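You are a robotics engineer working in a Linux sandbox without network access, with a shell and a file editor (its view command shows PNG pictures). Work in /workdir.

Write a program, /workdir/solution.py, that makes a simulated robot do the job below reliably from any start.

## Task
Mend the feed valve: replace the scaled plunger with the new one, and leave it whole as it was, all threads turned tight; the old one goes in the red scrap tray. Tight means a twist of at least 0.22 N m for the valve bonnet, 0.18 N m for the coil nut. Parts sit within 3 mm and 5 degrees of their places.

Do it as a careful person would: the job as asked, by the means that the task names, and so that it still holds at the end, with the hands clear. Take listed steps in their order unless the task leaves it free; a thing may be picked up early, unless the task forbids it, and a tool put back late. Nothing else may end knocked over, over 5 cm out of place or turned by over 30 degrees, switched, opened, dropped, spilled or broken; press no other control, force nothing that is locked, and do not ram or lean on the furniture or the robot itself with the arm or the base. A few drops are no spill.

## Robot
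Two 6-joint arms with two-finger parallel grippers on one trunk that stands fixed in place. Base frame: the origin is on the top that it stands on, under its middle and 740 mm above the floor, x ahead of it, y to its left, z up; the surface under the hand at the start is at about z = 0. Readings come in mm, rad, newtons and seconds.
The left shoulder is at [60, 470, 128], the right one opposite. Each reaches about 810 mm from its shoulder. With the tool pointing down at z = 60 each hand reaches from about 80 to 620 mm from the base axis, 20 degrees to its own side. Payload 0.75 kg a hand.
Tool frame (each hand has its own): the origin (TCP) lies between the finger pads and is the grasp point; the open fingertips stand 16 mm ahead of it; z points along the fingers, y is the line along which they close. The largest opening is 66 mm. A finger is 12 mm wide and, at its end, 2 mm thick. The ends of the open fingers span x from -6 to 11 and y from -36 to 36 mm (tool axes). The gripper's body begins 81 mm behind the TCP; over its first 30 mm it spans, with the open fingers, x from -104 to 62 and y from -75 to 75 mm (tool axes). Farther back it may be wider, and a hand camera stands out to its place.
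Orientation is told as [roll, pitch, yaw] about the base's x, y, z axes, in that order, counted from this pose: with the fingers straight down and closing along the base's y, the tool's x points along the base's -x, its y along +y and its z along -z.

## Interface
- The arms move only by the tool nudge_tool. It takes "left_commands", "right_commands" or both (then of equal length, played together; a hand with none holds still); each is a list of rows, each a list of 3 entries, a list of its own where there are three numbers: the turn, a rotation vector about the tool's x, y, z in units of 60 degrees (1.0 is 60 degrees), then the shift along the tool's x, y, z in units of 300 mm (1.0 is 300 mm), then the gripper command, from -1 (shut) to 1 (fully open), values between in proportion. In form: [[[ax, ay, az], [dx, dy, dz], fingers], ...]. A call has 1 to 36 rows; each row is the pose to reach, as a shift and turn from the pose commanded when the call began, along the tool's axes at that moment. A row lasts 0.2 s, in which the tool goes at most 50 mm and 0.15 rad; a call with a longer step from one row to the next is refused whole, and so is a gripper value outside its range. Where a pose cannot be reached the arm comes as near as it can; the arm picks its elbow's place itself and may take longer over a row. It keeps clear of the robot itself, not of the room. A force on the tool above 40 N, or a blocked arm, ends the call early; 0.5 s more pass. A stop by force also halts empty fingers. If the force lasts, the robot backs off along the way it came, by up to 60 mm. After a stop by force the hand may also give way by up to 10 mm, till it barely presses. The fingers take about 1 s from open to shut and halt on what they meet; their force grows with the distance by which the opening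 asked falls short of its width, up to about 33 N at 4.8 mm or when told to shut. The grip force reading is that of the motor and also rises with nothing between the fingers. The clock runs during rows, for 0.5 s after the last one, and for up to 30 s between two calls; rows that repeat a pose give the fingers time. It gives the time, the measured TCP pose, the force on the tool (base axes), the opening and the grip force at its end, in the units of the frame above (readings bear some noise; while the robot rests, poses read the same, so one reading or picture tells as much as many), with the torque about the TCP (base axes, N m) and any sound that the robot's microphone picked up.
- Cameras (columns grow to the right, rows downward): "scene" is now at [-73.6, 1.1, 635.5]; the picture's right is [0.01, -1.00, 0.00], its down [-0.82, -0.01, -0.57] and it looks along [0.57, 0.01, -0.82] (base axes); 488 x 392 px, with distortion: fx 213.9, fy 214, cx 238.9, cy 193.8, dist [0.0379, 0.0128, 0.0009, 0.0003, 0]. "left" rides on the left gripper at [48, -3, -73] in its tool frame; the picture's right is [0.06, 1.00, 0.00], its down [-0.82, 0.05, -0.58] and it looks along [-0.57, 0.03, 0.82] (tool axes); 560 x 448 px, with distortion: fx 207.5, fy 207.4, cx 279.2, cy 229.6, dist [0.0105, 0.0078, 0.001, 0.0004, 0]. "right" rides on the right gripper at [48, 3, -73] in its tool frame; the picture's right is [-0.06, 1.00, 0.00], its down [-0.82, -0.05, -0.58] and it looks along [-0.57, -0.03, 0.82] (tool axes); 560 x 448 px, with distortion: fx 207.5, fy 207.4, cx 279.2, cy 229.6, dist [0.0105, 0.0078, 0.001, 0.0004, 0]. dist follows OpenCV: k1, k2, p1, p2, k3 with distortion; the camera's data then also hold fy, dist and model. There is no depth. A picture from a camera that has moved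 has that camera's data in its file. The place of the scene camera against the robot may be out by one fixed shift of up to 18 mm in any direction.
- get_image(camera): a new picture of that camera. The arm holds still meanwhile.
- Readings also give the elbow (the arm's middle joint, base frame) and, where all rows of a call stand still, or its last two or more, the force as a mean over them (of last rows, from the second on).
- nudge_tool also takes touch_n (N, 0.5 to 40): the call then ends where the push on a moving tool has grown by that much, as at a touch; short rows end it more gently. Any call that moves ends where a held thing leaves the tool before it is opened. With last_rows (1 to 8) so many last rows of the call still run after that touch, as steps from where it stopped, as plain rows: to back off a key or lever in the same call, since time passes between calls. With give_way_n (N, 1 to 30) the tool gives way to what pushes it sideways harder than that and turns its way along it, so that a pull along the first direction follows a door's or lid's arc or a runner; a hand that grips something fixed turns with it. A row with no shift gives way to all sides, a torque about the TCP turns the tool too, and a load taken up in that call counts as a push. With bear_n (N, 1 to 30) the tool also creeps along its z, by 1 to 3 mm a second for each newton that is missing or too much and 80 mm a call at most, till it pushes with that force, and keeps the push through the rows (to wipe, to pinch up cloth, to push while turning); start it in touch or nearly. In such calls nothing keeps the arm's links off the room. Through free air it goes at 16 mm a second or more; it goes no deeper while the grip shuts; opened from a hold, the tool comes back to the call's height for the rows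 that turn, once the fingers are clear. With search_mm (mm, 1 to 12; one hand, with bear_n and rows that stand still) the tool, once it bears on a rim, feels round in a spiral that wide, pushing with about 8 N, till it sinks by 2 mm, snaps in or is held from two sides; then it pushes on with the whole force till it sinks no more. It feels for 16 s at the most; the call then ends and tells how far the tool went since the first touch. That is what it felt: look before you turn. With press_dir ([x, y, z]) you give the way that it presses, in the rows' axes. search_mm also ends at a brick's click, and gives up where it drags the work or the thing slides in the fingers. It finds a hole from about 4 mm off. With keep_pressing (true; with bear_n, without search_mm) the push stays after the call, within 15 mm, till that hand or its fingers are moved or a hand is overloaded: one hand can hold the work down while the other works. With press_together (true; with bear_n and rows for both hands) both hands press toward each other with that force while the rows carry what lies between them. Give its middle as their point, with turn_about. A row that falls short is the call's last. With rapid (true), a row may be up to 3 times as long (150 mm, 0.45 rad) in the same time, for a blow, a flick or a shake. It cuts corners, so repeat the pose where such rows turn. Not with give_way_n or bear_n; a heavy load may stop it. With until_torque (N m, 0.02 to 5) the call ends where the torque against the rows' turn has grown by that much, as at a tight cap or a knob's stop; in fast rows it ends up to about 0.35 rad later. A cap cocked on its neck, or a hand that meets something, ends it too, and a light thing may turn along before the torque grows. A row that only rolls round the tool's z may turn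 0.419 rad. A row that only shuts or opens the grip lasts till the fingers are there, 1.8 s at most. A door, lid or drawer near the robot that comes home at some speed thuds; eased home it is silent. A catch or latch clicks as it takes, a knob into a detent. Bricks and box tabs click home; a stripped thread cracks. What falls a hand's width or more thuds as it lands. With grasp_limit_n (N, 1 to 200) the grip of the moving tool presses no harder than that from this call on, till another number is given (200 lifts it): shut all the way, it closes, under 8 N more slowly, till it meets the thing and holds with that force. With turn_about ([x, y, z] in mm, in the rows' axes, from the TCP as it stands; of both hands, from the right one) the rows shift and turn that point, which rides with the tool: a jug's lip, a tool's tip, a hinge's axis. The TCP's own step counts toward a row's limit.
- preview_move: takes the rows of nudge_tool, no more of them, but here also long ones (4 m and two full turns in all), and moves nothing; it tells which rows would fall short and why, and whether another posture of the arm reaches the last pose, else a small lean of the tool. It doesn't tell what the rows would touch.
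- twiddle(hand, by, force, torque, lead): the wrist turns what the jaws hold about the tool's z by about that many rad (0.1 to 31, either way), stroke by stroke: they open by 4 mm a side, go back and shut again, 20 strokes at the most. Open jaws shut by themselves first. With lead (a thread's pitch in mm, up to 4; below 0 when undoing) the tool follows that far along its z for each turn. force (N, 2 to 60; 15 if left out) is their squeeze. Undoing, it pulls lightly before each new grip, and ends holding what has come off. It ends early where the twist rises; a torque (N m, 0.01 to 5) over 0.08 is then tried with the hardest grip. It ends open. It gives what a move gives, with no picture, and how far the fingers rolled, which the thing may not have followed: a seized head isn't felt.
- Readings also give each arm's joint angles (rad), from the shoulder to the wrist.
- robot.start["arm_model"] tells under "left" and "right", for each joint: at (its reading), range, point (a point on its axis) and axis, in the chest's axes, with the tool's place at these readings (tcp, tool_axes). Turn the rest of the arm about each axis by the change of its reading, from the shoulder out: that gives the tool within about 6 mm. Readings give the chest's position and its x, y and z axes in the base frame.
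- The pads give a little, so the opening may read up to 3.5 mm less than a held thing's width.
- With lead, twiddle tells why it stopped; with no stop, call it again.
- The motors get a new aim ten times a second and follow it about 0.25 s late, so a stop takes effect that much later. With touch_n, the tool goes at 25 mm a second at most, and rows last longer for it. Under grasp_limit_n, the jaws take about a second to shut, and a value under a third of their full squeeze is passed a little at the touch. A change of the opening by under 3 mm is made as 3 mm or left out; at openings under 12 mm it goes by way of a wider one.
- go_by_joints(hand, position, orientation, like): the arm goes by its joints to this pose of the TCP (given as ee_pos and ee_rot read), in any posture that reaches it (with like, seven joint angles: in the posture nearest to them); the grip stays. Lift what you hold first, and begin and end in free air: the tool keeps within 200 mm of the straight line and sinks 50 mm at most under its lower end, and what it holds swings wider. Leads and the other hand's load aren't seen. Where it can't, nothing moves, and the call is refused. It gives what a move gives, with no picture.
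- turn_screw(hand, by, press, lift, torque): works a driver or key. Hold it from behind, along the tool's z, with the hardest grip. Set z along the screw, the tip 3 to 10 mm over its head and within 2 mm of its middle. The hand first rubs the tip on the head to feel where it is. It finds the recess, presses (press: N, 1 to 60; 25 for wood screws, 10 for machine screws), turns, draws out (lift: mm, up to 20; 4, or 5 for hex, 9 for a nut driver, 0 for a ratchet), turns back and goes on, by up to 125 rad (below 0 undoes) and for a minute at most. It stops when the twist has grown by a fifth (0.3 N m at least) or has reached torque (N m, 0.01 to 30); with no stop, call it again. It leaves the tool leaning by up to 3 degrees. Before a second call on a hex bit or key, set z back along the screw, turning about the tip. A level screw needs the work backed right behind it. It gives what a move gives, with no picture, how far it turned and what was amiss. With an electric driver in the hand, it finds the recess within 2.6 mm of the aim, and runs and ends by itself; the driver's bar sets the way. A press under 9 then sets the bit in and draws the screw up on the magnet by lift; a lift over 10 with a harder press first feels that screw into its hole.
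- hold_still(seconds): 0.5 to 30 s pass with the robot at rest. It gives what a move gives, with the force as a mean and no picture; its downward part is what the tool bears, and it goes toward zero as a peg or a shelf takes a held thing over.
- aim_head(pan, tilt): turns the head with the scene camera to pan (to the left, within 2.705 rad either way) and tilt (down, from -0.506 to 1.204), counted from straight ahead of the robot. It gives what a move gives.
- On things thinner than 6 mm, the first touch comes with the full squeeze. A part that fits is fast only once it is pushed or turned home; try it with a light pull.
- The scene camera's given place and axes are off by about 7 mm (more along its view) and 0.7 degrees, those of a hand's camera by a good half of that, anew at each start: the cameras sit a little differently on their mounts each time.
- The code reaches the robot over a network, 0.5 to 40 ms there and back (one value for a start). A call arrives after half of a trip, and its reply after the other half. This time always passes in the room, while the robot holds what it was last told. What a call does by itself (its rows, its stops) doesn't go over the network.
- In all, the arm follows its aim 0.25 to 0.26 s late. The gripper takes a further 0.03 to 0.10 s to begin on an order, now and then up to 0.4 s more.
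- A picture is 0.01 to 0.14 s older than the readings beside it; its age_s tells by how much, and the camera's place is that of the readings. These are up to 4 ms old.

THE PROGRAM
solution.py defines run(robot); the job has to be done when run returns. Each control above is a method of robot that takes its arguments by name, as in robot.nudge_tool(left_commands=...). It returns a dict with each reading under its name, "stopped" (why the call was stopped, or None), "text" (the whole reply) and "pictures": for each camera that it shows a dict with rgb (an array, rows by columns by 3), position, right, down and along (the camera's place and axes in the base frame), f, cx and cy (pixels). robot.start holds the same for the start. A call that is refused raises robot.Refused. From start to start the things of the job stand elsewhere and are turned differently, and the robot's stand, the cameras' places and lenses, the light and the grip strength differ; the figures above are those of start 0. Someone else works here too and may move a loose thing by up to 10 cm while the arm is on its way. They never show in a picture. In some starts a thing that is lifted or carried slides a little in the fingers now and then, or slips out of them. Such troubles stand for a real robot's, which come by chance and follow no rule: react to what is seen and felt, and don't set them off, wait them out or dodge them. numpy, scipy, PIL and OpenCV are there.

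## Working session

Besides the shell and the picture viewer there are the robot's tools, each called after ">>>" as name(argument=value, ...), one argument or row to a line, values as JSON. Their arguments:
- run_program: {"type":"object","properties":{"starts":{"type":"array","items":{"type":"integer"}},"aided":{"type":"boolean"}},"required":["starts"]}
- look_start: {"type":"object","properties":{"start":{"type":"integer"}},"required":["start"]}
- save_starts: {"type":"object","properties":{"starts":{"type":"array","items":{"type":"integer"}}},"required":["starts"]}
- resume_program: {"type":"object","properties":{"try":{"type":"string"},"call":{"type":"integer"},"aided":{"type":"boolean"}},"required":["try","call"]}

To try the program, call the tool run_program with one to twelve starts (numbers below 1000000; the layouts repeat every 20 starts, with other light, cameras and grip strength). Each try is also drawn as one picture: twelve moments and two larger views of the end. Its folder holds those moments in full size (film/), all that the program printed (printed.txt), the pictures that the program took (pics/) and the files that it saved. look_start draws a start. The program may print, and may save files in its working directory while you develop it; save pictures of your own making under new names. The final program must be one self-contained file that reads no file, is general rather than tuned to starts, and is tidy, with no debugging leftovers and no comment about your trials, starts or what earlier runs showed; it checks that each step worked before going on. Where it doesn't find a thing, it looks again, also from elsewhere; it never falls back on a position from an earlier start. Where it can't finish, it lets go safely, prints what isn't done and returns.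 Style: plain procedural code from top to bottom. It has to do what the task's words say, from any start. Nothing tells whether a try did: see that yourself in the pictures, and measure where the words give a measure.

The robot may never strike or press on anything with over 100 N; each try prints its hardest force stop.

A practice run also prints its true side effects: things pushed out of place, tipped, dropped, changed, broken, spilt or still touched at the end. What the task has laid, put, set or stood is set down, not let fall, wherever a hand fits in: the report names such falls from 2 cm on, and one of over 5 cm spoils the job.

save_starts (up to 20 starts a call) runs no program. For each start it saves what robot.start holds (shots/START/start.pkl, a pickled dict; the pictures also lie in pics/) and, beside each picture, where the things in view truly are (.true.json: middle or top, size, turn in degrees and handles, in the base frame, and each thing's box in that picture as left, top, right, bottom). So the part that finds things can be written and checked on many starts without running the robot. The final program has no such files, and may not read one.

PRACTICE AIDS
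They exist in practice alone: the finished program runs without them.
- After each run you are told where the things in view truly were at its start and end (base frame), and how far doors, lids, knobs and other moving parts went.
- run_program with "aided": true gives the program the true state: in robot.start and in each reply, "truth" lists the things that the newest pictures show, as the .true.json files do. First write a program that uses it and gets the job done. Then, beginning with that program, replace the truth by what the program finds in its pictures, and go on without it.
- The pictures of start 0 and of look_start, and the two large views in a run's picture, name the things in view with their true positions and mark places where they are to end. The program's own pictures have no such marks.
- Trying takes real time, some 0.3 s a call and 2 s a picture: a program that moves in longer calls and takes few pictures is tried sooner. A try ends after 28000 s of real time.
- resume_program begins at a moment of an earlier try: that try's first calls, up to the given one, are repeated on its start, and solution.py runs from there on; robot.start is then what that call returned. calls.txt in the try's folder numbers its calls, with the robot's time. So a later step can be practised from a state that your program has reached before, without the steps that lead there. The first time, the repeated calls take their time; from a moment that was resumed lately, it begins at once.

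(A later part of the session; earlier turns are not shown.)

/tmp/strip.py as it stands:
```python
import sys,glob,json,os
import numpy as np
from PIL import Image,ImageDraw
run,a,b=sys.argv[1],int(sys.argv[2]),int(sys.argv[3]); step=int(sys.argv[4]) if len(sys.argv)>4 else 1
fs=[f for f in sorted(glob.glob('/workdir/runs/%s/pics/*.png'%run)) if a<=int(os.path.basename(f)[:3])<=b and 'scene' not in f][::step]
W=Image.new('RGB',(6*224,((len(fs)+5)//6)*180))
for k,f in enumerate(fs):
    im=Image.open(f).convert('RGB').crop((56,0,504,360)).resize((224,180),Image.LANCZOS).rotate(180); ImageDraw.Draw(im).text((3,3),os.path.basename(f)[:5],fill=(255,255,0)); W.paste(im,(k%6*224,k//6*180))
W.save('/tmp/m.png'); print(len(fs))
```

>>> run_program(
  starts=[32,26],
)

```text
start 32: the program ran to its end; ended at 851 s after 531 calls; force stops 0; side effects: none; picture: runs/050_start32/film.png
truly, at the start (base frame, mm): new plunger middle [237.0, -194.0, 38.0], turned 10.0 degrees; valve coil middle [360.0, -20.0, 101.0], turned -90.0 degrees; coil washer middle [355.0, -20.0, 126.0], turned -90.0 degrees; valve bonnet middle [355.0, -20.0, 102.0], turned -90.0 degrees; coil nut middle [355.0, -20.0, 137.0], turned -90.0 degrees; red scrap tray top [405.0, 190.0, 16.0], turned -180.0 degrees; red scrap tray middle [405.0, 190.0, 26.0], turned -90.0 degrees; feed valve body middle [355.0, -20.0, 43.0], turned -90.0 degrees; valve kit board middle [355.0, -20.0, 14.0], turned -90.0 degrees; valve leaflet middle [644.0, 183.0, 133.0], turned -90.0 degrees; red plug middle [224.0, 438.0, 7.0], turned -90.0 degrees; red lead middle [381.0, 451.0, 3.0]; red plug middle [224.0, 462.0, 7.0], turned -90.0 degrees
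truly, at the end (base frame, mm): valve coil middle [359.0, -19.0, 101.0], turned -91.0 degrees; coil washer middle [355.0, -19.0, 126.0], turned -97.0 degrees; valve bonnet middle [355.0, -20.0, 102.0], turned 9.0 degrees; coil nut middle [355.0, -20.0, 137.0], turned -170.0 degrees; scaled plunger middle [406.0, 190.0, 42.0], turned -89.0 degrees; red scrap tray top [406.0, 189.0, 16.0], turned 180.0 degrees; red plug middle [224.0, 438.0, 7.0], turned -90.0 degrees; red plug middle [224.0, 462.0, 7.0], turned -90.0 degrees; yellow plug middle [224.0, 485.0, 7.0], turned -90.0 degrees; red scrap tray middle [406.0, 189.0, 26.0], turned -90.0 degrees; yellow plug middle [224.0, 509.0, 7.0], turned -90.0 degrees; red lead middle [381.0, 451.0, 3.0]; green plug middle [224.0, 532.0, 7.0], turned -90.0 degrees; blue work t-shirt middle [358.0, -558.0, 48.0], its own corners (two of the hem, then the upper outer ends) [[349.0, -465.0, 9.0], [377.0, -568.0, 6.0], [228.0, -477.0, 16.0], [417.0, -489.0, 5.0]], the middle of its top edge [326.0, -667.0, 9.0], 12% lying open; yellow lead middle [381.0, 498.0, 3.0]; green plug middle [224.0, 556.0, 7.0], turned -90.0 degrees
  [101] STOPPED stopped in row 9 (right hand): the held thing left the tool; the commanded pose is now the measured one
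  [101] heard: thud
the nut has slipped out; looking for it
bonnet: twist 0.47 N m, 0.0 mm above its place
nut: twist 0.41 N m, 0.0 mm above its place
The valve is mended.

start 26: the program ran to its end; ended at 727 s after 465 calls; force stops 0; side effects: none; picture: runs/050_start26/film.png
truly, at the start (base frame, mm): new plunger middle [275.0, 2.0, 38.0], turned 3.0 degrees; valve coil middle [360.0, -20.0, 101.0], turned -90.0 degrees; coil washer middle [355.0, -20.0, 126.0], turned -90.0 degrees; valve bonnet middle [355.0, -20.0, 102.0], turned -90.0 degrees; coil nut middle [355.0, -20.0, 137.0], turned -90.0 degrees; red scrap tray top [405.0, 190.0, 16.0], turned -180.0 degrees; feed valve body middle [355.0, -20.0, 43.0], turned -90.0 degrees; valve kit board middle [355.0, -20.0, 14.0], turned -90.0 degrees; red scrap tray middle [405.0, 190.0, 26.0], turned -90.0 degrees; red plug middle [224.0, 438.0, 7.0], turned -90.0 degrees; valve leaflet middle [646.0, 189.0, 133.0], turned -90.0 degrees; red plug middle [224.0, 462.0, 7.0], turned -90.0 degrees
truly, at the end (base frame, mm): new plunger middle [355.0, -20.0, 84.0], turned -12.0 degrees; valve coil middle [360.0, -20.0, 101.0], turned -91.0 degrees; coil washer middle [356.0, -20.0, 126.0], turned -86.0 degrees; valve bonnet middle [355.0, -20.0, 102.0], turned 12.0 degrees; coil nut middle [355.0, -20.0, 137.0], turned 78.0 degrees; scaled plunger middle [407.0, 190.0, 42.0], turned -89.0 degrees; red scrap tray top [406.0, 189.0, 16.0], turned 180.0 degrees; red plug middle [224.0, 438.0, 7.0], turned -90.0 degrees; red plug middle [224.0, 462.0, 7.0], turned -90.0 degrees; yellow plug middle [224.0, 485.0, 7.0], turned -90.0 degrees; red scrap tray middle [406.0, 189.0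, 26.0], turned -90.0 degrees; red lead middle [381.0, 450.0, 3.0]; yellow plug middle [224.0, 509.0, 7.0], turned -90.0 degrees; green plug middle [224.0, 532.0, 7.0], turned -90.0 degrees; yellow lead middle [381.0, 498.0, 3.0]; green plug middle [224.0, 556.0, 7.0], turned -90.0 degrees
bonnet: twist 0.53 N m, 0.0 mm above its place
nut: twist 0.42 N m, 0.0 mm above its place
The valve is mended.
```

```bash
cd /workdir && python3 - <<'EOF'
import glob,json,os
for r in ('049_start26',):
    print(' '.join('%s:%s'%(os.path.basename(f)[:3],','.join('%.0f'%v for v in json.load(open(f))['position'])) for f in sorted(glob.glob('/workdir/runs/%s/pics/*.json'%r))[34:80]))
EOF
python3 /tmp/strip.py 049_start26 215 290
```

```text
164:220,-244,124 172:312,-18,242 174:313,-17,150 208:309,-17,157 212:313,-17,156 215:313,-17,211 217:328,-242,216 223:334,-242,254 226:328,-241,192 228:328,-242,138 231:328,-242,136 237:334,-243,252 240:330,-242,192 242:329,-241,136 245:328,-242,136 247:327,-242,249 249:327,-242,150 257:327,-242,181 259:327,-243,105 261:327,-243,105 263:329,-244,218 265:328,-244,119 274:322,29,201 276:322,31,159 278:322,30,159 282:323,30,186 284:372,240,216 286:370,240,131 291:372,240,148 296:259,-44,176 298:260,-44,121 300:260,-44,121 302:260,-44,226 304:328,-60,226 307:330,-60,186 311:329,-62,167 315:330,-61,209 319:328,-243,180 321:327,-242,106 323:327,-242,106 325:326,-242,218 327:312,-17,216 330:314,-17,206 348:312,-20,156 395:311,-16,149 399:224,-242,164
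23
```

View /tmp/m.png

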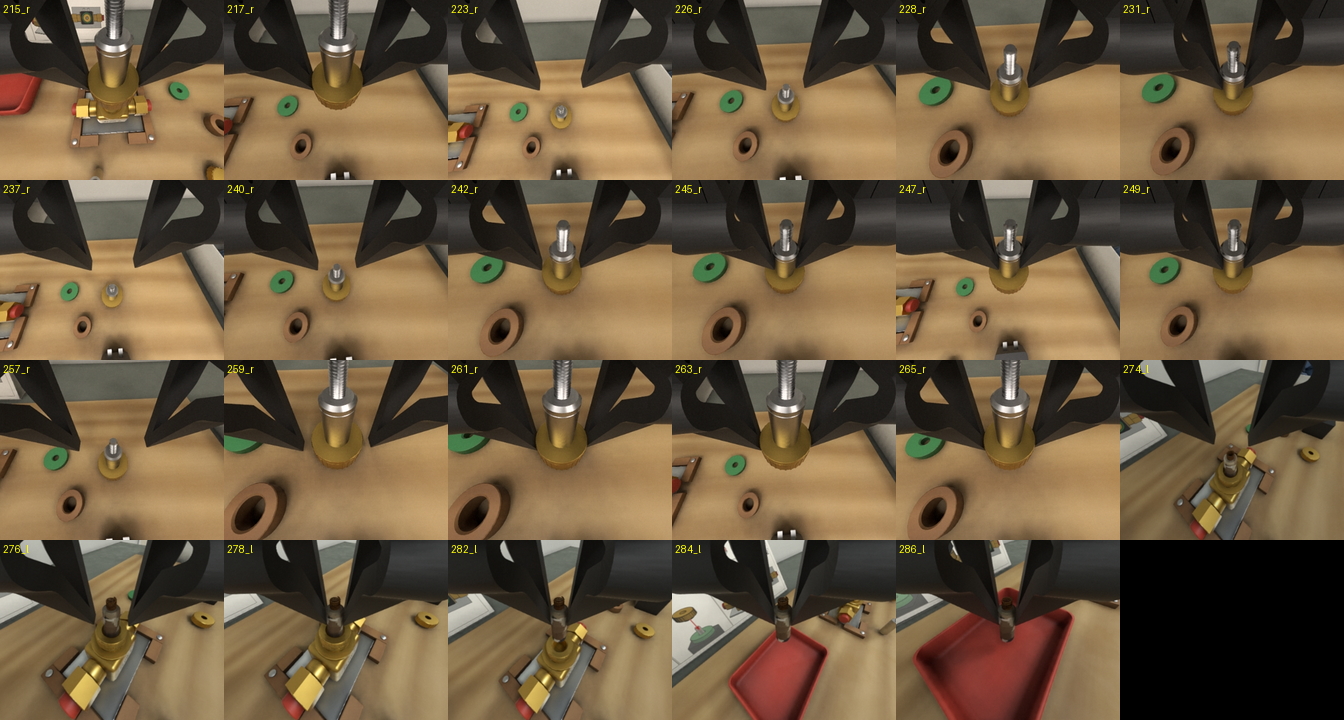

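```bash
cd /workdir; ls; ls src dev; wc -l src/*.py; cat mk.sh; cat src/80_job.py
```

```text
__pycache__
dev
mk.sh
pics
runs
shots
solution.py
src
start0
dev:
G.pkl
ba.py
base0.py
base1.py
calls.py
drops.py
exp1.py
exp2.py
exp3.py
final_v1.py
full.py
geo.py
geo0.py
hook.py
inject.py
joints.py
lib1.py
lying.py
mkacq.py
mont.py
replay.py
show.py
slides.py
sol.py
src_v1
t_acq.py
t_acq2.py
t_all.py
t_ba.py
t_ba2.py
t_fallen.py
t_fit.py
t_fk.py
t_hold.py
t_hyst.py
t_inhand.py
t_kin.py
t_kin2.py
t_lying.py
t_pl.py
t_tip.py
trace.py
tw.py
twr.sh
vis0.py
zoom.py

src:
10_math.py
20_shapes.py
30_vision.py
40_arm.py
50_look.py
55_find.py
60_move.py
70_handle.py
80_job.py
   67 src/10_math.py
  174 src/20_shapes.py
  147 src/30_vision.py
  117 src/40_arm.py
  218 src/50_look.py
  241 src/55_find.py
  252 src/60_move.py
  336 src/70_handle.py
  364 src/80_job.py
 1916 total
#!/bin/bash
cd /workdir; if [ -n "$1" ]; then cat src/*.py dev/hook.py dev/trace.py "$@" > solution.py; else cat src/*.py > solution.py; fi; python3 -m py_compile solution.py; cat src/*.py > dev/sol.py
# ---------------------------------------------------------------- parts on the valve

STROKE = 2.6


def valve():
    return THINGS["body"]["pose"]


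def seated(name):
    return IN_BORE if "plunger" in name else ON_VALVE


def height_of(name):
    """How far the part is above its place in the valve."""
    bottom = PARTS[name]["bottom"]
    return apply(place_of(name), (0, 0, bottom))[2] - bottom


def carrying(arm, height, yaw=None):
    """The tool pose that holds its part this high over its place in the valve. A round part keeps its turn."""
    name = arm["holds"]
    if yaw is None:
        yaw = 0.0 if name == "coil" else yaw_of(place_of(name))
    return holding_at(arm, valve() @ upright(0, 0, height, yaw))


def check_on_valve(robot, arm, name):
    """Look whether the part is on the valve, if need be from higher up too. Returns its height, or None."""
    thing = THINGS[name]
    for attempt in range(2):
        if attempt:
            withdraw(robot, arm)
            glide(robot, arm, over_all(arm, hovering(arm, (5, 0, 150))))
            for each in ARMS.values():
                allow_shift(each, 5)
            take_bearings(arm, snap(robot, arm), wide=True)
        if inspect(robot, arm, name, IN_BORE if "plunger" in name else ON_AXIS):
            height = height_of(name)
            if height < (1.5 if "turn" in PARTS[name] else 5):
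                thing["pose"] = raised(thing["pose"], -height)
            return height_of(name)
    return None


def straddle(robot, arm, name):
    """Bring the open fingers down round a part of the valve."""
    set_grip(robot, arm, min(66, PARTS[name]["width"] + 16))
    travel(robot, arm, over_all(arm, grasp_pose(name, grasp_axes(arm, name))))
    if check_on_valve(robot, arm, name) is None:
        raise Failed(f"the {name} is not seen on the valve")
    R = grasp_axes(arm, name)
    settle(robot, arm, over_all(arm, grasp_pose(name, R)), 1.5)
    glide(robot, arm, grasp_pose(name, R), pace=12)
    inspect(robot, arm, name)
    settle(robot, arm, grasp_pose(name, R), 0.9)


def off_axis(arm):
    return norm(tool_pose(arm)[:2, 3] - valve()[:2, 3])


def new_stroke(robot, arm, name, height, roll, off=0.0):
    """Open, roll the wrist back and take the threaded part again."""
    part = PARTS[name]
    THINGS[name]["pose"] = raised(valve(), height)
    for attempt in range(3):
        set_grip(robot, arm, part["width"] + 14)
        if attempt or off_axis(arm) > 8 or tool_pose(arm)[2, 2] > -0.997:
            withdraw(robot, arm)
            straddle(robot, arm, name)
        if off_axis(arm) > 2.5:
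            settle(robot, arm, grasp_pose(name, pointing(yaw_of(tool_pose(arm))), 0.0), 2.0)
        roll_to(robot, arm, roll)
        settle(robot, arm, grasp_pose(name, pointing(yaw_of(tool_pose(arm))), off), 1.2)
        set_grip(robot, arm, 0)
        if grips(arm, name):
            return
    raise Failed(f"the fingers do not get a grip on the {name}")


def look_at_thread(robot, arm, name, height):
    """Open, turn the camera to the front and measure how high the part is on its thread."""
    set_grip(robot, arm, PARTS[name]["width"] + 14)
    if off_axis(arm) > 4.5:
        withdraw(robot, arm)
    face(robot, arm, 0.0)
    THINGS[name]["pose"] = raised(valve(), height)
    height = check_on_valve(robot, arm, name)
    if height is None:
        raise Failed(f"the {name} is not seen on the valve")
    return height


def unscrew(robot, arm, name):
    """Turn the part out until it only rests on the end of its thread."""
    part = PARTS[name]
    height, pitch = min(part["travel"], height_of(name)), part["travel"] / part["turn"]
    for _ in range(3):
        for _ in range(math.ceil(((part["travel"] - height) / pitch + 1.5) / (2 * STROKE))):
            new_stroke(robot, arm, name, height, STROKE)
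            if roll_to(robot, arm, STROKE - 0.6, 0.1) and roll_to(robot, arm, -STROKE):
                height = min(part["travel"], height + 2 * STROKE * pitch)
        height = look_at_thread(robot, arm, name, height)
        if height > part["travel"] - 1.5:
            return
    raise Failed(f"the {name} does not come off its thread")


def lift_off(robot, arm, name):
    """Take the part between the fingers and draw it up until it is clear. Tells whether it came."""
    part = PARTS[name]
    start, clear = height_of(name), part["entry"] - part["bottom"] + 12
    if "turn" in part:
        settle(robot, arm, grasp_pose(name, pointing()), 0.9)
    if not take_hold(robot, arm, name):
        return False
    glide(robot, arm, carrying(arm, start + 12), pace=3, free=False)
    if height_of(name) < start + 4:
        let_go(robot, arm, raised(valve(), start), seated(name))
        return False
    for _ in range(3):
        glide(robot, arm, carrying(arm, max(clear, height_of(name) + 15)), pace=7)
        if inspect(robot, arm, name) and height_of(name) > clear - 6:
            break
    return True


def take_off(robot, arm, name):
    """Take a part off the valve. One that rests on the end of its thread is first tried without turning."""
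    part = PARTS[name]
    for attempt in range(4):
        straddle(robot, arm, name)
        if "turn" in part and (attempt or height_of(name) < part["travel"] - 1.5):
            unscrew(robot, arm, name)
        if lift_off(robot, arm, name):
            return
    raise Failed(f"the {name} does not come off")


def lower_in(robot, arm, seat):
    """Lower the held part in short steps. Tells whether it reached the seat's height."""
    name = arm["holds"]
    while True:
        before = height_of(name)
        aim = max(before - 12, seat - 2.5)
        glide(robot, arm, carrying(arm, aim), pace=3, free=False)
        if aim < seat and height_of(name) < seat + 2:
            return True
        if before - height_of(name) < 0.45 * (before - aim):
            return False


def feel_in(robot, arm):
    """Press the held part lightly on the rim that stops it, and feel round until it sinks."""
    down = tool_pose(arm)[:3, :3].T @ (0, 0, -1)
    send(robot, arm, rows_to(arm, [arm["aim"]] * 2), bear_n=3, search_mm=3, press_dir=down.tolist())


def put_on(robot, arm):
    """Bring the held part over the valve and lower it onto its seat, or onto the start of its thread."""
    name = arm["holds"]
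    part = PARTS[name]
    seat, hover = part.get("travel", 0.0), part["entry"] - part["bottom"] + 4
    outward, lean = reaching(arm, (0, 0, 155))
    yaw = outward if "plunger" in name and lean else 0.0
    glide(robot, arm, over_all(arm, tool_pose(arm)))
    inspect(robot, arm, name)
    travel(robot, arm, over_all(arm, carrying(arm, hover, yaw)))
    inspect(robot, arm, name)
    for _ in range(4):
        settle(robot, arm, carrying(arm, hover), 1.0)
        inspect(robot, arm, name)
        settle(robot, arm, carrying(arm, hover), 0.6)
        arrived = lower_in(robot, arm, seat)
        inspect(robot, arm, name)
        if height_of(name) < seat + (3 if arrived else 1.5):
            return
        feel_in(robot, arm)
        inspect(robot, arm, name)
        if height_of(name) < seat + 3:
            return
        hover = height_of(name) + 5
        glide(robot, arm, carrying(arm, hover + 2), pace=4)
    raise Failed(f"the {name} does not go into its place")


def twist_felt(arm):
    return NOW["reply"][arm["hand"] + "_ft_torque"][2]


def screw_down(robot, arm, name, height):
    """Turn the part down its thread until it meets its seat, and return the twist of free turning."""
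    part = PARTS[name]
    pitch = part["travel"] / part["turn"]
    left, felt = height / pitch, [0.12]
    for _ in range(24):
        if arm["q"][5] > STROKE - 0.1 or not grips(arm, name) or off_axis(arm) > 3.5:
            new_stroke(robot, arm, name, max(0, left) * pitch - 0.5, -STROKE)
        start, fast = arm["q"][5], left > 2
        end = min(STROKE, start + (left - 1.5 if fast else 1.75))
        free = roll_to(robot, arm, end, 0.25 if fast else 0.05, until_torque=0.1)
        left -= arm["q"][5] - start
        if free and twist_felt(arm) < 0.27:
            felt.append(twist_felt(arm))
        elif left < 0.25 * part["turn"]:
            break
        if left < -2.5 * STROKE:
            break
    return float(np.median(felt))


def tighten(robot, arm, name, idle):
    """Turn on in small steps until the twist is well above that of free turning. Returns the excess."""
    felt, wanted = [idle], 2.1 * PARTS[name]["tight"]
    new_stroke(robot, arm, name, 0.0, 0.0, PAD_MIDDLE - 1)
    for _ in range(40):
        held = roll_to(robot, arm, arm["aim"][5] + (0.02 if felt[-1] - idle > 0.2 else 0.04))
        felt.append(twist_felt(arm))
        loose = len(felt) > 10 and max(felt) - idle < 0.1
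        if min(felt[-2:]) - idle > wanted or loose or not held or off_axis(arm) > 7:
            break
    return max(map(min, zip(felt, felt[1:]))) - idle


def screw_on(robot, arm, name):
    """Turn the part, which rests on the start of its thread, down and tight."""
    height = PARTS[name]["travel"]
    for _ in range(4):
        reached = tighten(robot, arm, name, screw_down(robot, arm, name, height))
        height = look_at_thread(robot, arm, name, 0.0)
        print(f"{name}: twist {reached:.2f} N m, {height:.1f} mm above its place")
        if reached > 1.4 * PARTS[name]["tight"] and height < 3:
            return
    raise Failed(f"the {name} does not turn tight")


def install(robot, arm):
    """Put the held part into its place in the valve."""
    name = arm["holds"]
    put_on(robot, arm)
    if "turn" in PARTS[name]:
        let_go(robot, arm, raised(valve(), PARTS[name]["travel"]), ON_VALVE)
        screw_on(robot, arm, name)
        return withdraw(robot, arm)
    let_go(robot, arm, upright(*valve()[:2, 3], 0, yaw_of(place_of(name))), seated(name))
    glide(robot, arm, over_all(arm, tool_pose(arm)), pace=12)
    height = check_on_valve(robot, arm, name)
    askew = name == "coil" and abs(yaw_of(inv(valve()) @ place_of(name))) > 3 * DEGREE
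    if height is None or height > 1 or askew:
        raise Lost(f"the {name} does not sit in its place")


# ---------------------------------------------------------------- the job

def find_again(robot, arm, name):
    """Look for a lost part on the valve, then where it may have fallen. Tells whether it was got back."""
    thing = THINGS[name]
    last, yaw = apply(thing["pose"], middle_of(name))[:2], yaw_of(thing["pose"])
    if norm(last) < 30:
        thing.update(pose=upright(0, 0, PARTS[name].get("travel", 0), yaw), freedom=seated(name))
    set_grip(robot, arm, opening_for(name))
    if norm(last) < 30:
        withdraw(robot, arm)
        if check_on_valve(robot, arm, name) is not None:
            thing["fallen"] = False
            return True
    thing.update(pose=resting(name, last, yaw), freedom=STANDING)
    return retrieve(robot, arm, name)


def move_part(robot, arm, name, deliver):
    """Take the part from where it is and deliver it. If it falls on the way, stand it up again and begin anew.

    Tells whether it has arrived."""
    thing = THINGS[name]
    call_in(robot, arm)
    for _ in range(20):
        try:
            if arm["holds"] and thing["fallen"] and name != "old plunger":
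                park(robot, arm)
                thing["fallen"] = quarters(thing["pose"]) > 0
            elif arm["holds"]:
                deliver(robot, arm)
                return True
            elif thing["fallen"]:
                if not find_again(robot, arm, name):
                    return False
            elif name == "old plunger" and in_tray(name):
                return True
            elif thing["freedom"] == STANDING:
                pick_up(robot, arm, name)
            else:
                take_off(robot, arm, name)
        except Lost as trouble:
            print(f"{trouble}; looking for it")
            thing["fallen"] = True
        except (Stopped, robot.Refused) as trouble:
            print(f"{trouble}; backing off")
            take_command(robot, arm)
            withdraw(robot, arm)
    raise Failed(f"too much has gone wrong with the {name}")


def get_ready(robot):
    """Find the board, the tray and the new plunger, and calibrate both arms."""
    for hand in ("left", "right"):
        set_up_arm(robot.start, hand)
    note(robot.start)
    NOW["base"] = inv(find_board(robot.start["pictures"]["scene"]))
    add_thing("board", np.eye(4), FIXED)
    add_thing("body", np.eye(4), IN_NEST)
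    for name in ("old plunger", "bonnet", "coil", "washer", "nut"):
        add_thing(name, np.eye(4), seated(name))
    add_thing("new plunger", resting("new plunger", (0, -500)), STANDING)
    for arm in ARMS.values():
        take_command(robot, arm, rest_pose(arm))
    for arm in sorted(ARMS.values(), key=lambda arm: -norm(shoulder(arm))):
        call_in(robot, arm)
        calibrate(robot, arm)
        name, near = ("tray", (40, 200)) if arm["hand"] == "left" else ("new plunger", (-70, -120))
        if not search(robot, arm, name, near):
            raise Failed(f"the {name} was not found")


def nearest_arm(*names):
    """The arm that reaches all these things most easily."""
    return min(ARMS.values(), key=lambda arm: max(norm(shoulder(arm)[:2] - place_of(name)[:2, 3]) for name in names))


def stand_down(robot):
    """Set down whatever is held, and take the hands away from the work."""
    for arm in ARMS.values():
        try:
            take_command(robot, arm)
            if arm["holds"]:
                park(robot, arm)
            set_grip(robot, arm, min(66, arm["width"] + 14))
            withdraw(robot, arm)
        except (Failed, robot.Refused) as trouble:
            print(f"the {arm['hand']} hand could not be taken away: {trouble}")


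STEPS = ([(f"take off the {name}", name, park, []) for name in ("nut", "washer", "coil", "bonnet")]
         + [("put the old plunger in the scrap tray", "old plunger", scrap, ["tray"]),
            ("put in the new plunger", "new plunger", install, ["new plunger"])]
         + [(f"refit the {name}", name, install, []) for name in ("bonnet", "coil", "washer", "nut")])


def run(robot):
    undone = [step[0] for step in STEPS]
    try:
        get_ready(robot)
        for task, name, deliver, also_reached in STEPS:
            arm = nearest_arm("body", *also_reached)
            if move_part(robot, arm, name, deliver):
                undone.remove(task)
            elif name != "old plunger":
                raise Failed(f"the {name} is lost or out of reach")
        travel(robot, arm, rest_pose(arm))
    except (Failed, robot.Refused, ValueError, cv2.error) as trouble:
        print(f"Stopping: {trouble}")
        stand_down(robot)
    print("Not done: " + "; ".join(undone) if undone else "The valve is mended.")
```

```bash
cd /workdir; cat src/70_handle.py
```

```text
# ---------------------------------------------------------------- looking about

def side(arm):
    return 1 if arm["hand"] == "left" else -1


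def rest_pose(arm):
    return NOW["base"] @ frame((250, 310 * side(arm), 250), pointing())


def call_in(robot, arm):
    """Send the other arm out of the way."""
    for other in ARMS.values():
        if other is not arm and norm(tool_pose(other)[:3, 3] - rest_pose(other)[:3, 3]) > 40:
            travel(robot, other, rest_pose(other))


def calibrate(robot, arm):
    """Learn the arm's errors from pictures of the valve in five postures. The first only gives a rough start."""
    s = side(arm)
    views = [hovering(arm, (-45, 10 * s, 205)), frame((-40, 130 * s, 200), pointing(0, -0.15)),
             hovering(arm, (-60, 20 * s, 200)), frame((-40, 90 * s, 180), pointing(-s, 0.3)),
             hovering(arm, (-10, 0, 185))]
    good, mounted = 0, False
    for view in views * 2:
        glide(robot, arm, view)
        cam = snap(robot, arm)
        mounted = mounted or find_fingertips(arm, cam)
        doubt = arm["cover"]
        good += take_bearings(arm, cam, wide=True)
        if good == 1:
            arm["cover"] = doubt
        if good >= len(views) and mounted:
            return
    raise Failed(f"the {arm['hand']} hand's camera could not make out the valve")


def lookouts(arm, near):
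    """Places from which to look for a thing that was last near this point."""
    offsets = [(10, 0), (70, 60), (70, -60), (-20, 130), (-20, -130), (-120, 0), (110, 0),
               (-140, 130), (-140, -130), (60, 200), (60, -200)]
    for offset in offsets:
        p = np.r_[np.clip(np.add(near, offset), (-170, -350), (130, 350)), 180]
        if reaching(arm, p)[1] < 0.5 and norm(p[:2] - shoulder(arm)[:2]) > 170:
            yield hovering(arm, p)


def search(robot, arm, name, near, first=0):
    """Look from one place after another. Tells whether the thing was found."""
    poses = list(lookouts(arm, near))
    for pose in poses[first:] + poses[:first]:
        travel(robot, arm, pose)
        cam = snap(robot, arm)
        take_bearings(arm, cam)
        if name == "tray":
            found = spot_tray(arm, cam)
        else:
            found = (spot_fallen if THINGS[name]["fallen"] else spot)(arm, cam, name, near, 300)
        if found:
            return True
    return False


def displacements(name):
    """The ways in which a part may be off its supposed pose: slid down in the fingers, shifted or raised."""
    thing = THINGS[name]
    if thing["hand"]:
        return grid(spread(1, 1), z=np.arange(-40, 6, 0.7))
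    if thing["freedom"] == STANDING:
        return grid(spread(12, 1.5), spread(12, 1.5))
    if name == "coil":
        return grid(z=np.arange(-9, 30, 1.0), rz=spread(45, 3))
    return grid(spread(1, 1), spread(1, 1), np.arange(-9, 30, 1.0))


def support(result, name):
    return result["quality"][name] * result["count"][name]


def examine(arm, cam, name, freedom=None):
    """Fit the part together with the landmarks. Tells whether it is there."""
    thing = THINGS[name]
    names = [other for other in fixtures(arm) if other != name] + [name]
    result = fit(arm, cam, names, (3, 2, 1.5, 1, 1), freedom=freedom)
    if result["quality"][name] < 0.8 and result["count"][name]:
        view = view_of(arm, result["errors"], poses_for(arm))
        M = view[name][1]
        for guess in likeliest(cam, M, outline_in(cam, view, name), M @ displacements(name), 3):
            poses = {name: thing["pose"] @ inv(M) @ guess}
            other = fit(arm, cam, names, (2, 1.5, 1, 1), result["errors"], poses, freedom)
            if (support(other, name) > 1.2 * support(result, name) + 3
                    and other["quality"][name] > result["quality"][name] + 0.12):
                result = other
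    if result["quality"][name] < (0.3 if "plunger" in name else 0.5):
        return False
    accept(arm, result)
    return True


def inspect(robot, arm, name, freedom=None):
    return examine(arm, snap(robot, arm), name, freedom)


# ---------------------------------------------------------------- parts on the board

def grasp_pose(name, R, off=PAD_MIDDLE):
    """The tool pose that has the part's axis this far along the tool's x."""
    return frame(apply(THINGS[name]["pose"], (0, 0, PARTS[name]["grip"])) - R[:, 0] * off, R)


def opening_for(name):
    return min(66, width_of(name) + 20)


def grasp_axes(arm, name):
    """Tool axes with which to take an upright part, and with which the hand also reaches the valve."""
    pose = THINGS[name]["pose"]
    outward, lean = reaching(arm, apply(pose, (0, 0, PARTS[name]["grip"] + 55)))
    if name == "coil":
        return pointing(yaw_of(pose), lean)
    if "plunger" in name:
        lean = max(lean, reaching(arm, (0, 0, 155))[1])
    elif THINGS[name]["freedom"] != STANDING:
        return pointing()

    def cost(yaw):
        room = room_at(grasp_pose(name, pointing(yaw, lean)), opening_for(name), name)
        return abs(yaw - (outward if lean else 0)) + max(0, 10 - room)

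    return pointing(min(spread(1.5, 0.25), key=cost), lean)


def squared(name, pose):
    """A part's pose in the tool frame once the pads have centred it and laid it flat against them."""
    x, _, z = apply(pose, handle_of(name))
    return frame((x, 0, z), rot((0, math.atan2(pose[0, 2], pose[2, 2]), 0))) @ frame(-handle_of(name))


def take_hold(robot, arm, name):
    """Shut the fingers on the part. Tells whether they have it."""
    set_grip(robot, arm, 0)
    if not grips(arm, name):
        set_grip(robot, arm, opening_for(name))
        return False
    pose = squared(name, inv(tool_pose(arm)) @ THINGS[name]["pose"])
    THINGS[name].update(pose=pose, hand=arm["hand"], freedom=IN_HAND)
    arm["holds"] = name
    inspect(robot, arm, name, JUST_TAKEN)
    return True


def let_go(robot, arm, pose, freedom):
    """Stop pressing and open the fingers. The part then has this pose."""
    name = arm["holds"]
    give_up_hold(arm, pose, freedom)
    take_command(robot, arm)
    set_grip(robot, arm, width_of(name) + 14)


def pick_up(robot, arm, name):
    """Take a part that stands on the board, wherever it is by now."""
    thing = THINGS[name]
    set_grip(robot, arm, opening_for(name))
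    for _ in range(6):
        R = grasp_axes(arm, name)
        travel(robot, arm, raised(grasp_pose(name, R), 75 if name == "bonnet" else 55))
        expected = thing["pose"][:2, 3]
        if not spot(arm, snap(robot, arm), name, expected, 130):
            if not search(robot, arm, name, expected):
                raise Lost(f"the {name} is not standing on the board")
            continue
        if norm(thing["pose"][:2, 3] - expected) > 6:
            continue
        R = grasp_axes(arm, name) if name == "coil" else R
        glide(robot, arm, raised(grasp_pose(name, R), 25), grasp_pose(name, R), pace=12)
        if inspect(robot, arm, name) and settle(robot, arm, grasp_pose(name, R), 0.9):
            if take_hold(robot, arm, name):
                return
    raise Lost(f"the {name} could not be picked up")


def holding_at(arm, pose):
    """The tool pose that has the held part at this pose."""
    return pose @ inv(THINGS[arm["holds"]]["pose"])


def places_for(arm):
    """Poses on the board for the held part, as near to upright as the hand can lean, the handiest first."""
    name, home = arm["holds"], shoulder(arm)[:2]
    in_hand, most = THINGS[name]["pose"], 1.05 + PARTS[name].get("slope", 0)
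    lean = wrap(math.atan2(in_hand[0, 2], in_hand[2, 2]) + 1) + math.pi - 1
    tipped = int(np.clip(math.ceil((lean - most) / (math.pi / 2)), 0, len(PARTS[name]["rests"]) - 1))
    others = [thing["pose"][:2, 3] for other, thing in THINGS.items()
              if other in PARTS and thing["freedom"] == STANDING]
    yaws = np.array([0, -1, 1, -2, 2, -3, 3]) * math.pi / 4 if lean > 0.6 else [0.0]
    cells = [np.array((x, y)) for x in spread(120, 15) for y in spread(360, 15) if abs(y) > 125]
    cells = sorted((xy for xy in cells if 240 < norm(xy - home) < 530), key=lambda xy: norm(xy) + norm(xy - home) / 2)
    for spacing, margin in ((85, 15), (75, 8), (60, 4)):
        for xy in cells:
            if any(norm(xy - other) < spacing for other in others) or gap(np.array([[*xy, 18]])) < spacing - 37:
                continue
            for yaw in yaws:
                pose = resting(name, xy, yaw, tipped=tipped)
                tools = [holding_at(arm, pose)] + [fallen_grasp(name, pose, pointing(yaw, TURNING_LEAN))] * bool(tipped)
                if all(room_at(tool, opening_for(name)) > margin and can_travel(arm, tool) for tool in tools):
                    yield pose


def set_down(robot, arm, pose):
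    """Lower the held part until it rests at about this pose, let go and rise."""
    name = arm["holds"]
    glide(robot, arm, holding_at(arm, raised(pose, 15)))
    inspect(robot, arm, name)
    glide(robot, arm, holding_at(arm, raised(pose, -3)), pace=4, free=False)
    rest = rest_frame(name, quarters(pose))
    foot = place_of(name) @ inv(rest)
    let_go(robot, arm, upright(*foot[:2, 3], floor_of(name, pose), yaw_of(foot)) @ rest, STANDING)
    glide(robot, arm, raised(tool_pose(arm), 30), pace=12)


def park(robot, arm):
    """Set the held part on an empty place of the board."""
    name, taken = arm["holds"], []
    for pose in places_for(arm):
        xy = apply(pose, middle_of(name))[:2]
        if any(norm(xy - other) < 60 for other in taken):
            continue
        travel(robot, arm, over_all(arm, holding_at(arm, pose)))
        if is_bare(arm, snap(robot, arm), xy):
            return set_down(robot, arm, pose)
        taken.append(xy)
        inspect(robot, arm, name)
    raise Failed(f"there is no room on the board for the {name}")


def in_tray(name):
    return (abs(apply(inv(THINGS["tray"]["pose"]) @ place_of(name), middle_of(name))) < (47, 62, 50)).all()


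def scrap(robot, arm):
    """Stand the held plunger in the tray, or lay it there if it was picked up lying."""
    name = arm["holds"]
    lying = quarters(place_of(name))
    for _ in range(5):
        xy = THINGS["tray"]["pose"][:2, 3]
        pose = resting(name, xy, reaching(arm, (*xy, 0))[0] if lying else yaw_of(place_of(name)), TRAY_FLOOR, lying)
        travel(robot, arm, over_all(arm, holding_at(arm, pose)))
        if not spot_tray(arm, snap(robot, arm)):
            if not search(robot, arm, "tray", xy):
                raise Failed("the tray was not found")
        elif norm(THINGS["tray"]["pose"][:2, 3] - xy) < 15:
            set_down(robot, arm, pose)
            if not inspect(robot, arm, name) or not in_tray(name):
                raise Lost(f"the {name} is not seen in the tray")
            return
    raise Failed("the tray does not stay in its place")


# ---------------------------------------------------------------- fallen parts
# A part that lies on its side or upside down is taken with the hand leaning
# back and set down with the hand leaning forward: a quarter turn each time.

TURNING_LEAN = -0.63


def floor_of(name, pose):
    return (pose @ inv(rest_frame(name, quarters(pose))))[2, 3]


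def fallen_grasp(name, pose, R):
    """The tool pose that has a fallen part between the fingertips, as deep as the floor allows."""
    handle = apply(pose, handle_of(name))
    depth = min(6, (handle[2] - floor_of(name, pose) - 1 - 4.8 * abs(R[2, 0])) / -R[2, 2])
    return frame(handle - R @ (PAD_MIDDLE, 0, 16 - depth), R)


def axes_for_fallen(arm, name):
    """Tool axes with which the hand gets at a fallen part, if possible such that it can turn it, or None."""
    pose = THINGS[name]["pose"]
    tipped, floor, choices = quarters(pose), floor_of(name, pose), []
    any_way, best_lean = tipped != 1 and name != "coil", TURNING_LEAN if tipped and name != "old plunger" else 0
    for turn in np.arange(-5, 7) * math.pi / 6 if any_way else (0, -0.3, 0.3):
        for lean in (TURNING_LEAN, 0, 0.4, 0.8):
            goal = fallen_grasp(name, pose, pointing(turn if any_way else yaw_of(pose) + turn, lean))
            room = min(room_at(raised(goal, dz), width_of(name) + 16, name, floor) for dz in (0, 30, 60))
            cost = 2 * abs(lean - best_lean) + 0.3 * abs(turn) + 0.4 * max(0, 10 - room)
            if room > 0:
                choices.append((cost, goal))
    for _, goal in sorted(choices, key=lambda choice: choice[0]):
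        if can_travel(arm, goal):
            return goal[:3, :3]
    return None


def pick_up_fallen(robot, arm, name):
    """Take a fallen part. Tells whether that worked; looks on the way make sure of how it rests."""
    thing = THINGS[name]
    set_grip(robot, arm, width_of(name) + 16)
    R = axes_for_fallen(arm, name)
    if R is None:
        return False
    travel(robot, arm, raised(fallen_grasp(name, thing["pose"], R), 55))
    for from_above in (True,) if "plunger" in name else (True, False):
        before, cam = thing["pose"], snap(robot, arm)
        middle = apply(before, middle_of(name))
        if from_above:
            take_bearings(arm, cam)
        if not make_out(arm, cam, name, middle) or quarters(thing["pose"]) != quarters(before):
            return False
        turn = wrap(yaw_of(thing["pose"]) - yaw_of(before))
        if abs(turn) > 0.4 or norm(apply(thing["pose"], middle_of(name)) - middle) > 15:
            return False
        R = rot((0, 0, turn)) @ R
        goal = fallen_grasp(name, thing["pose"], R)
        if from_above:
            glide(robot, arm, raised(goal, 25), goal, pace=12)
    return settle(robot, arm, goal, 0.9) and take_hold(robot, arm, name)


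def retrieve(robot, arm, name):
    """Find a fallen part and pick it up, unless it is scrap that lies in the tray. Tells whether that worked."""
    thing = THINGS[name]
    near, seen = apply(thing["pose"], middle_of(name))[:2], False
    for attempt in range(6):
        if not seen and not search(robot, arm, name, near, attempt):
            return False
        if name == "old plunger" and in_tray(name):
            thing["fallen"] = False
            return True
        before = thing["pose"]
        if pick_up_fallen(robot, arm, name):
            return True
        seen = thing["pose"] is not before
    return False
```

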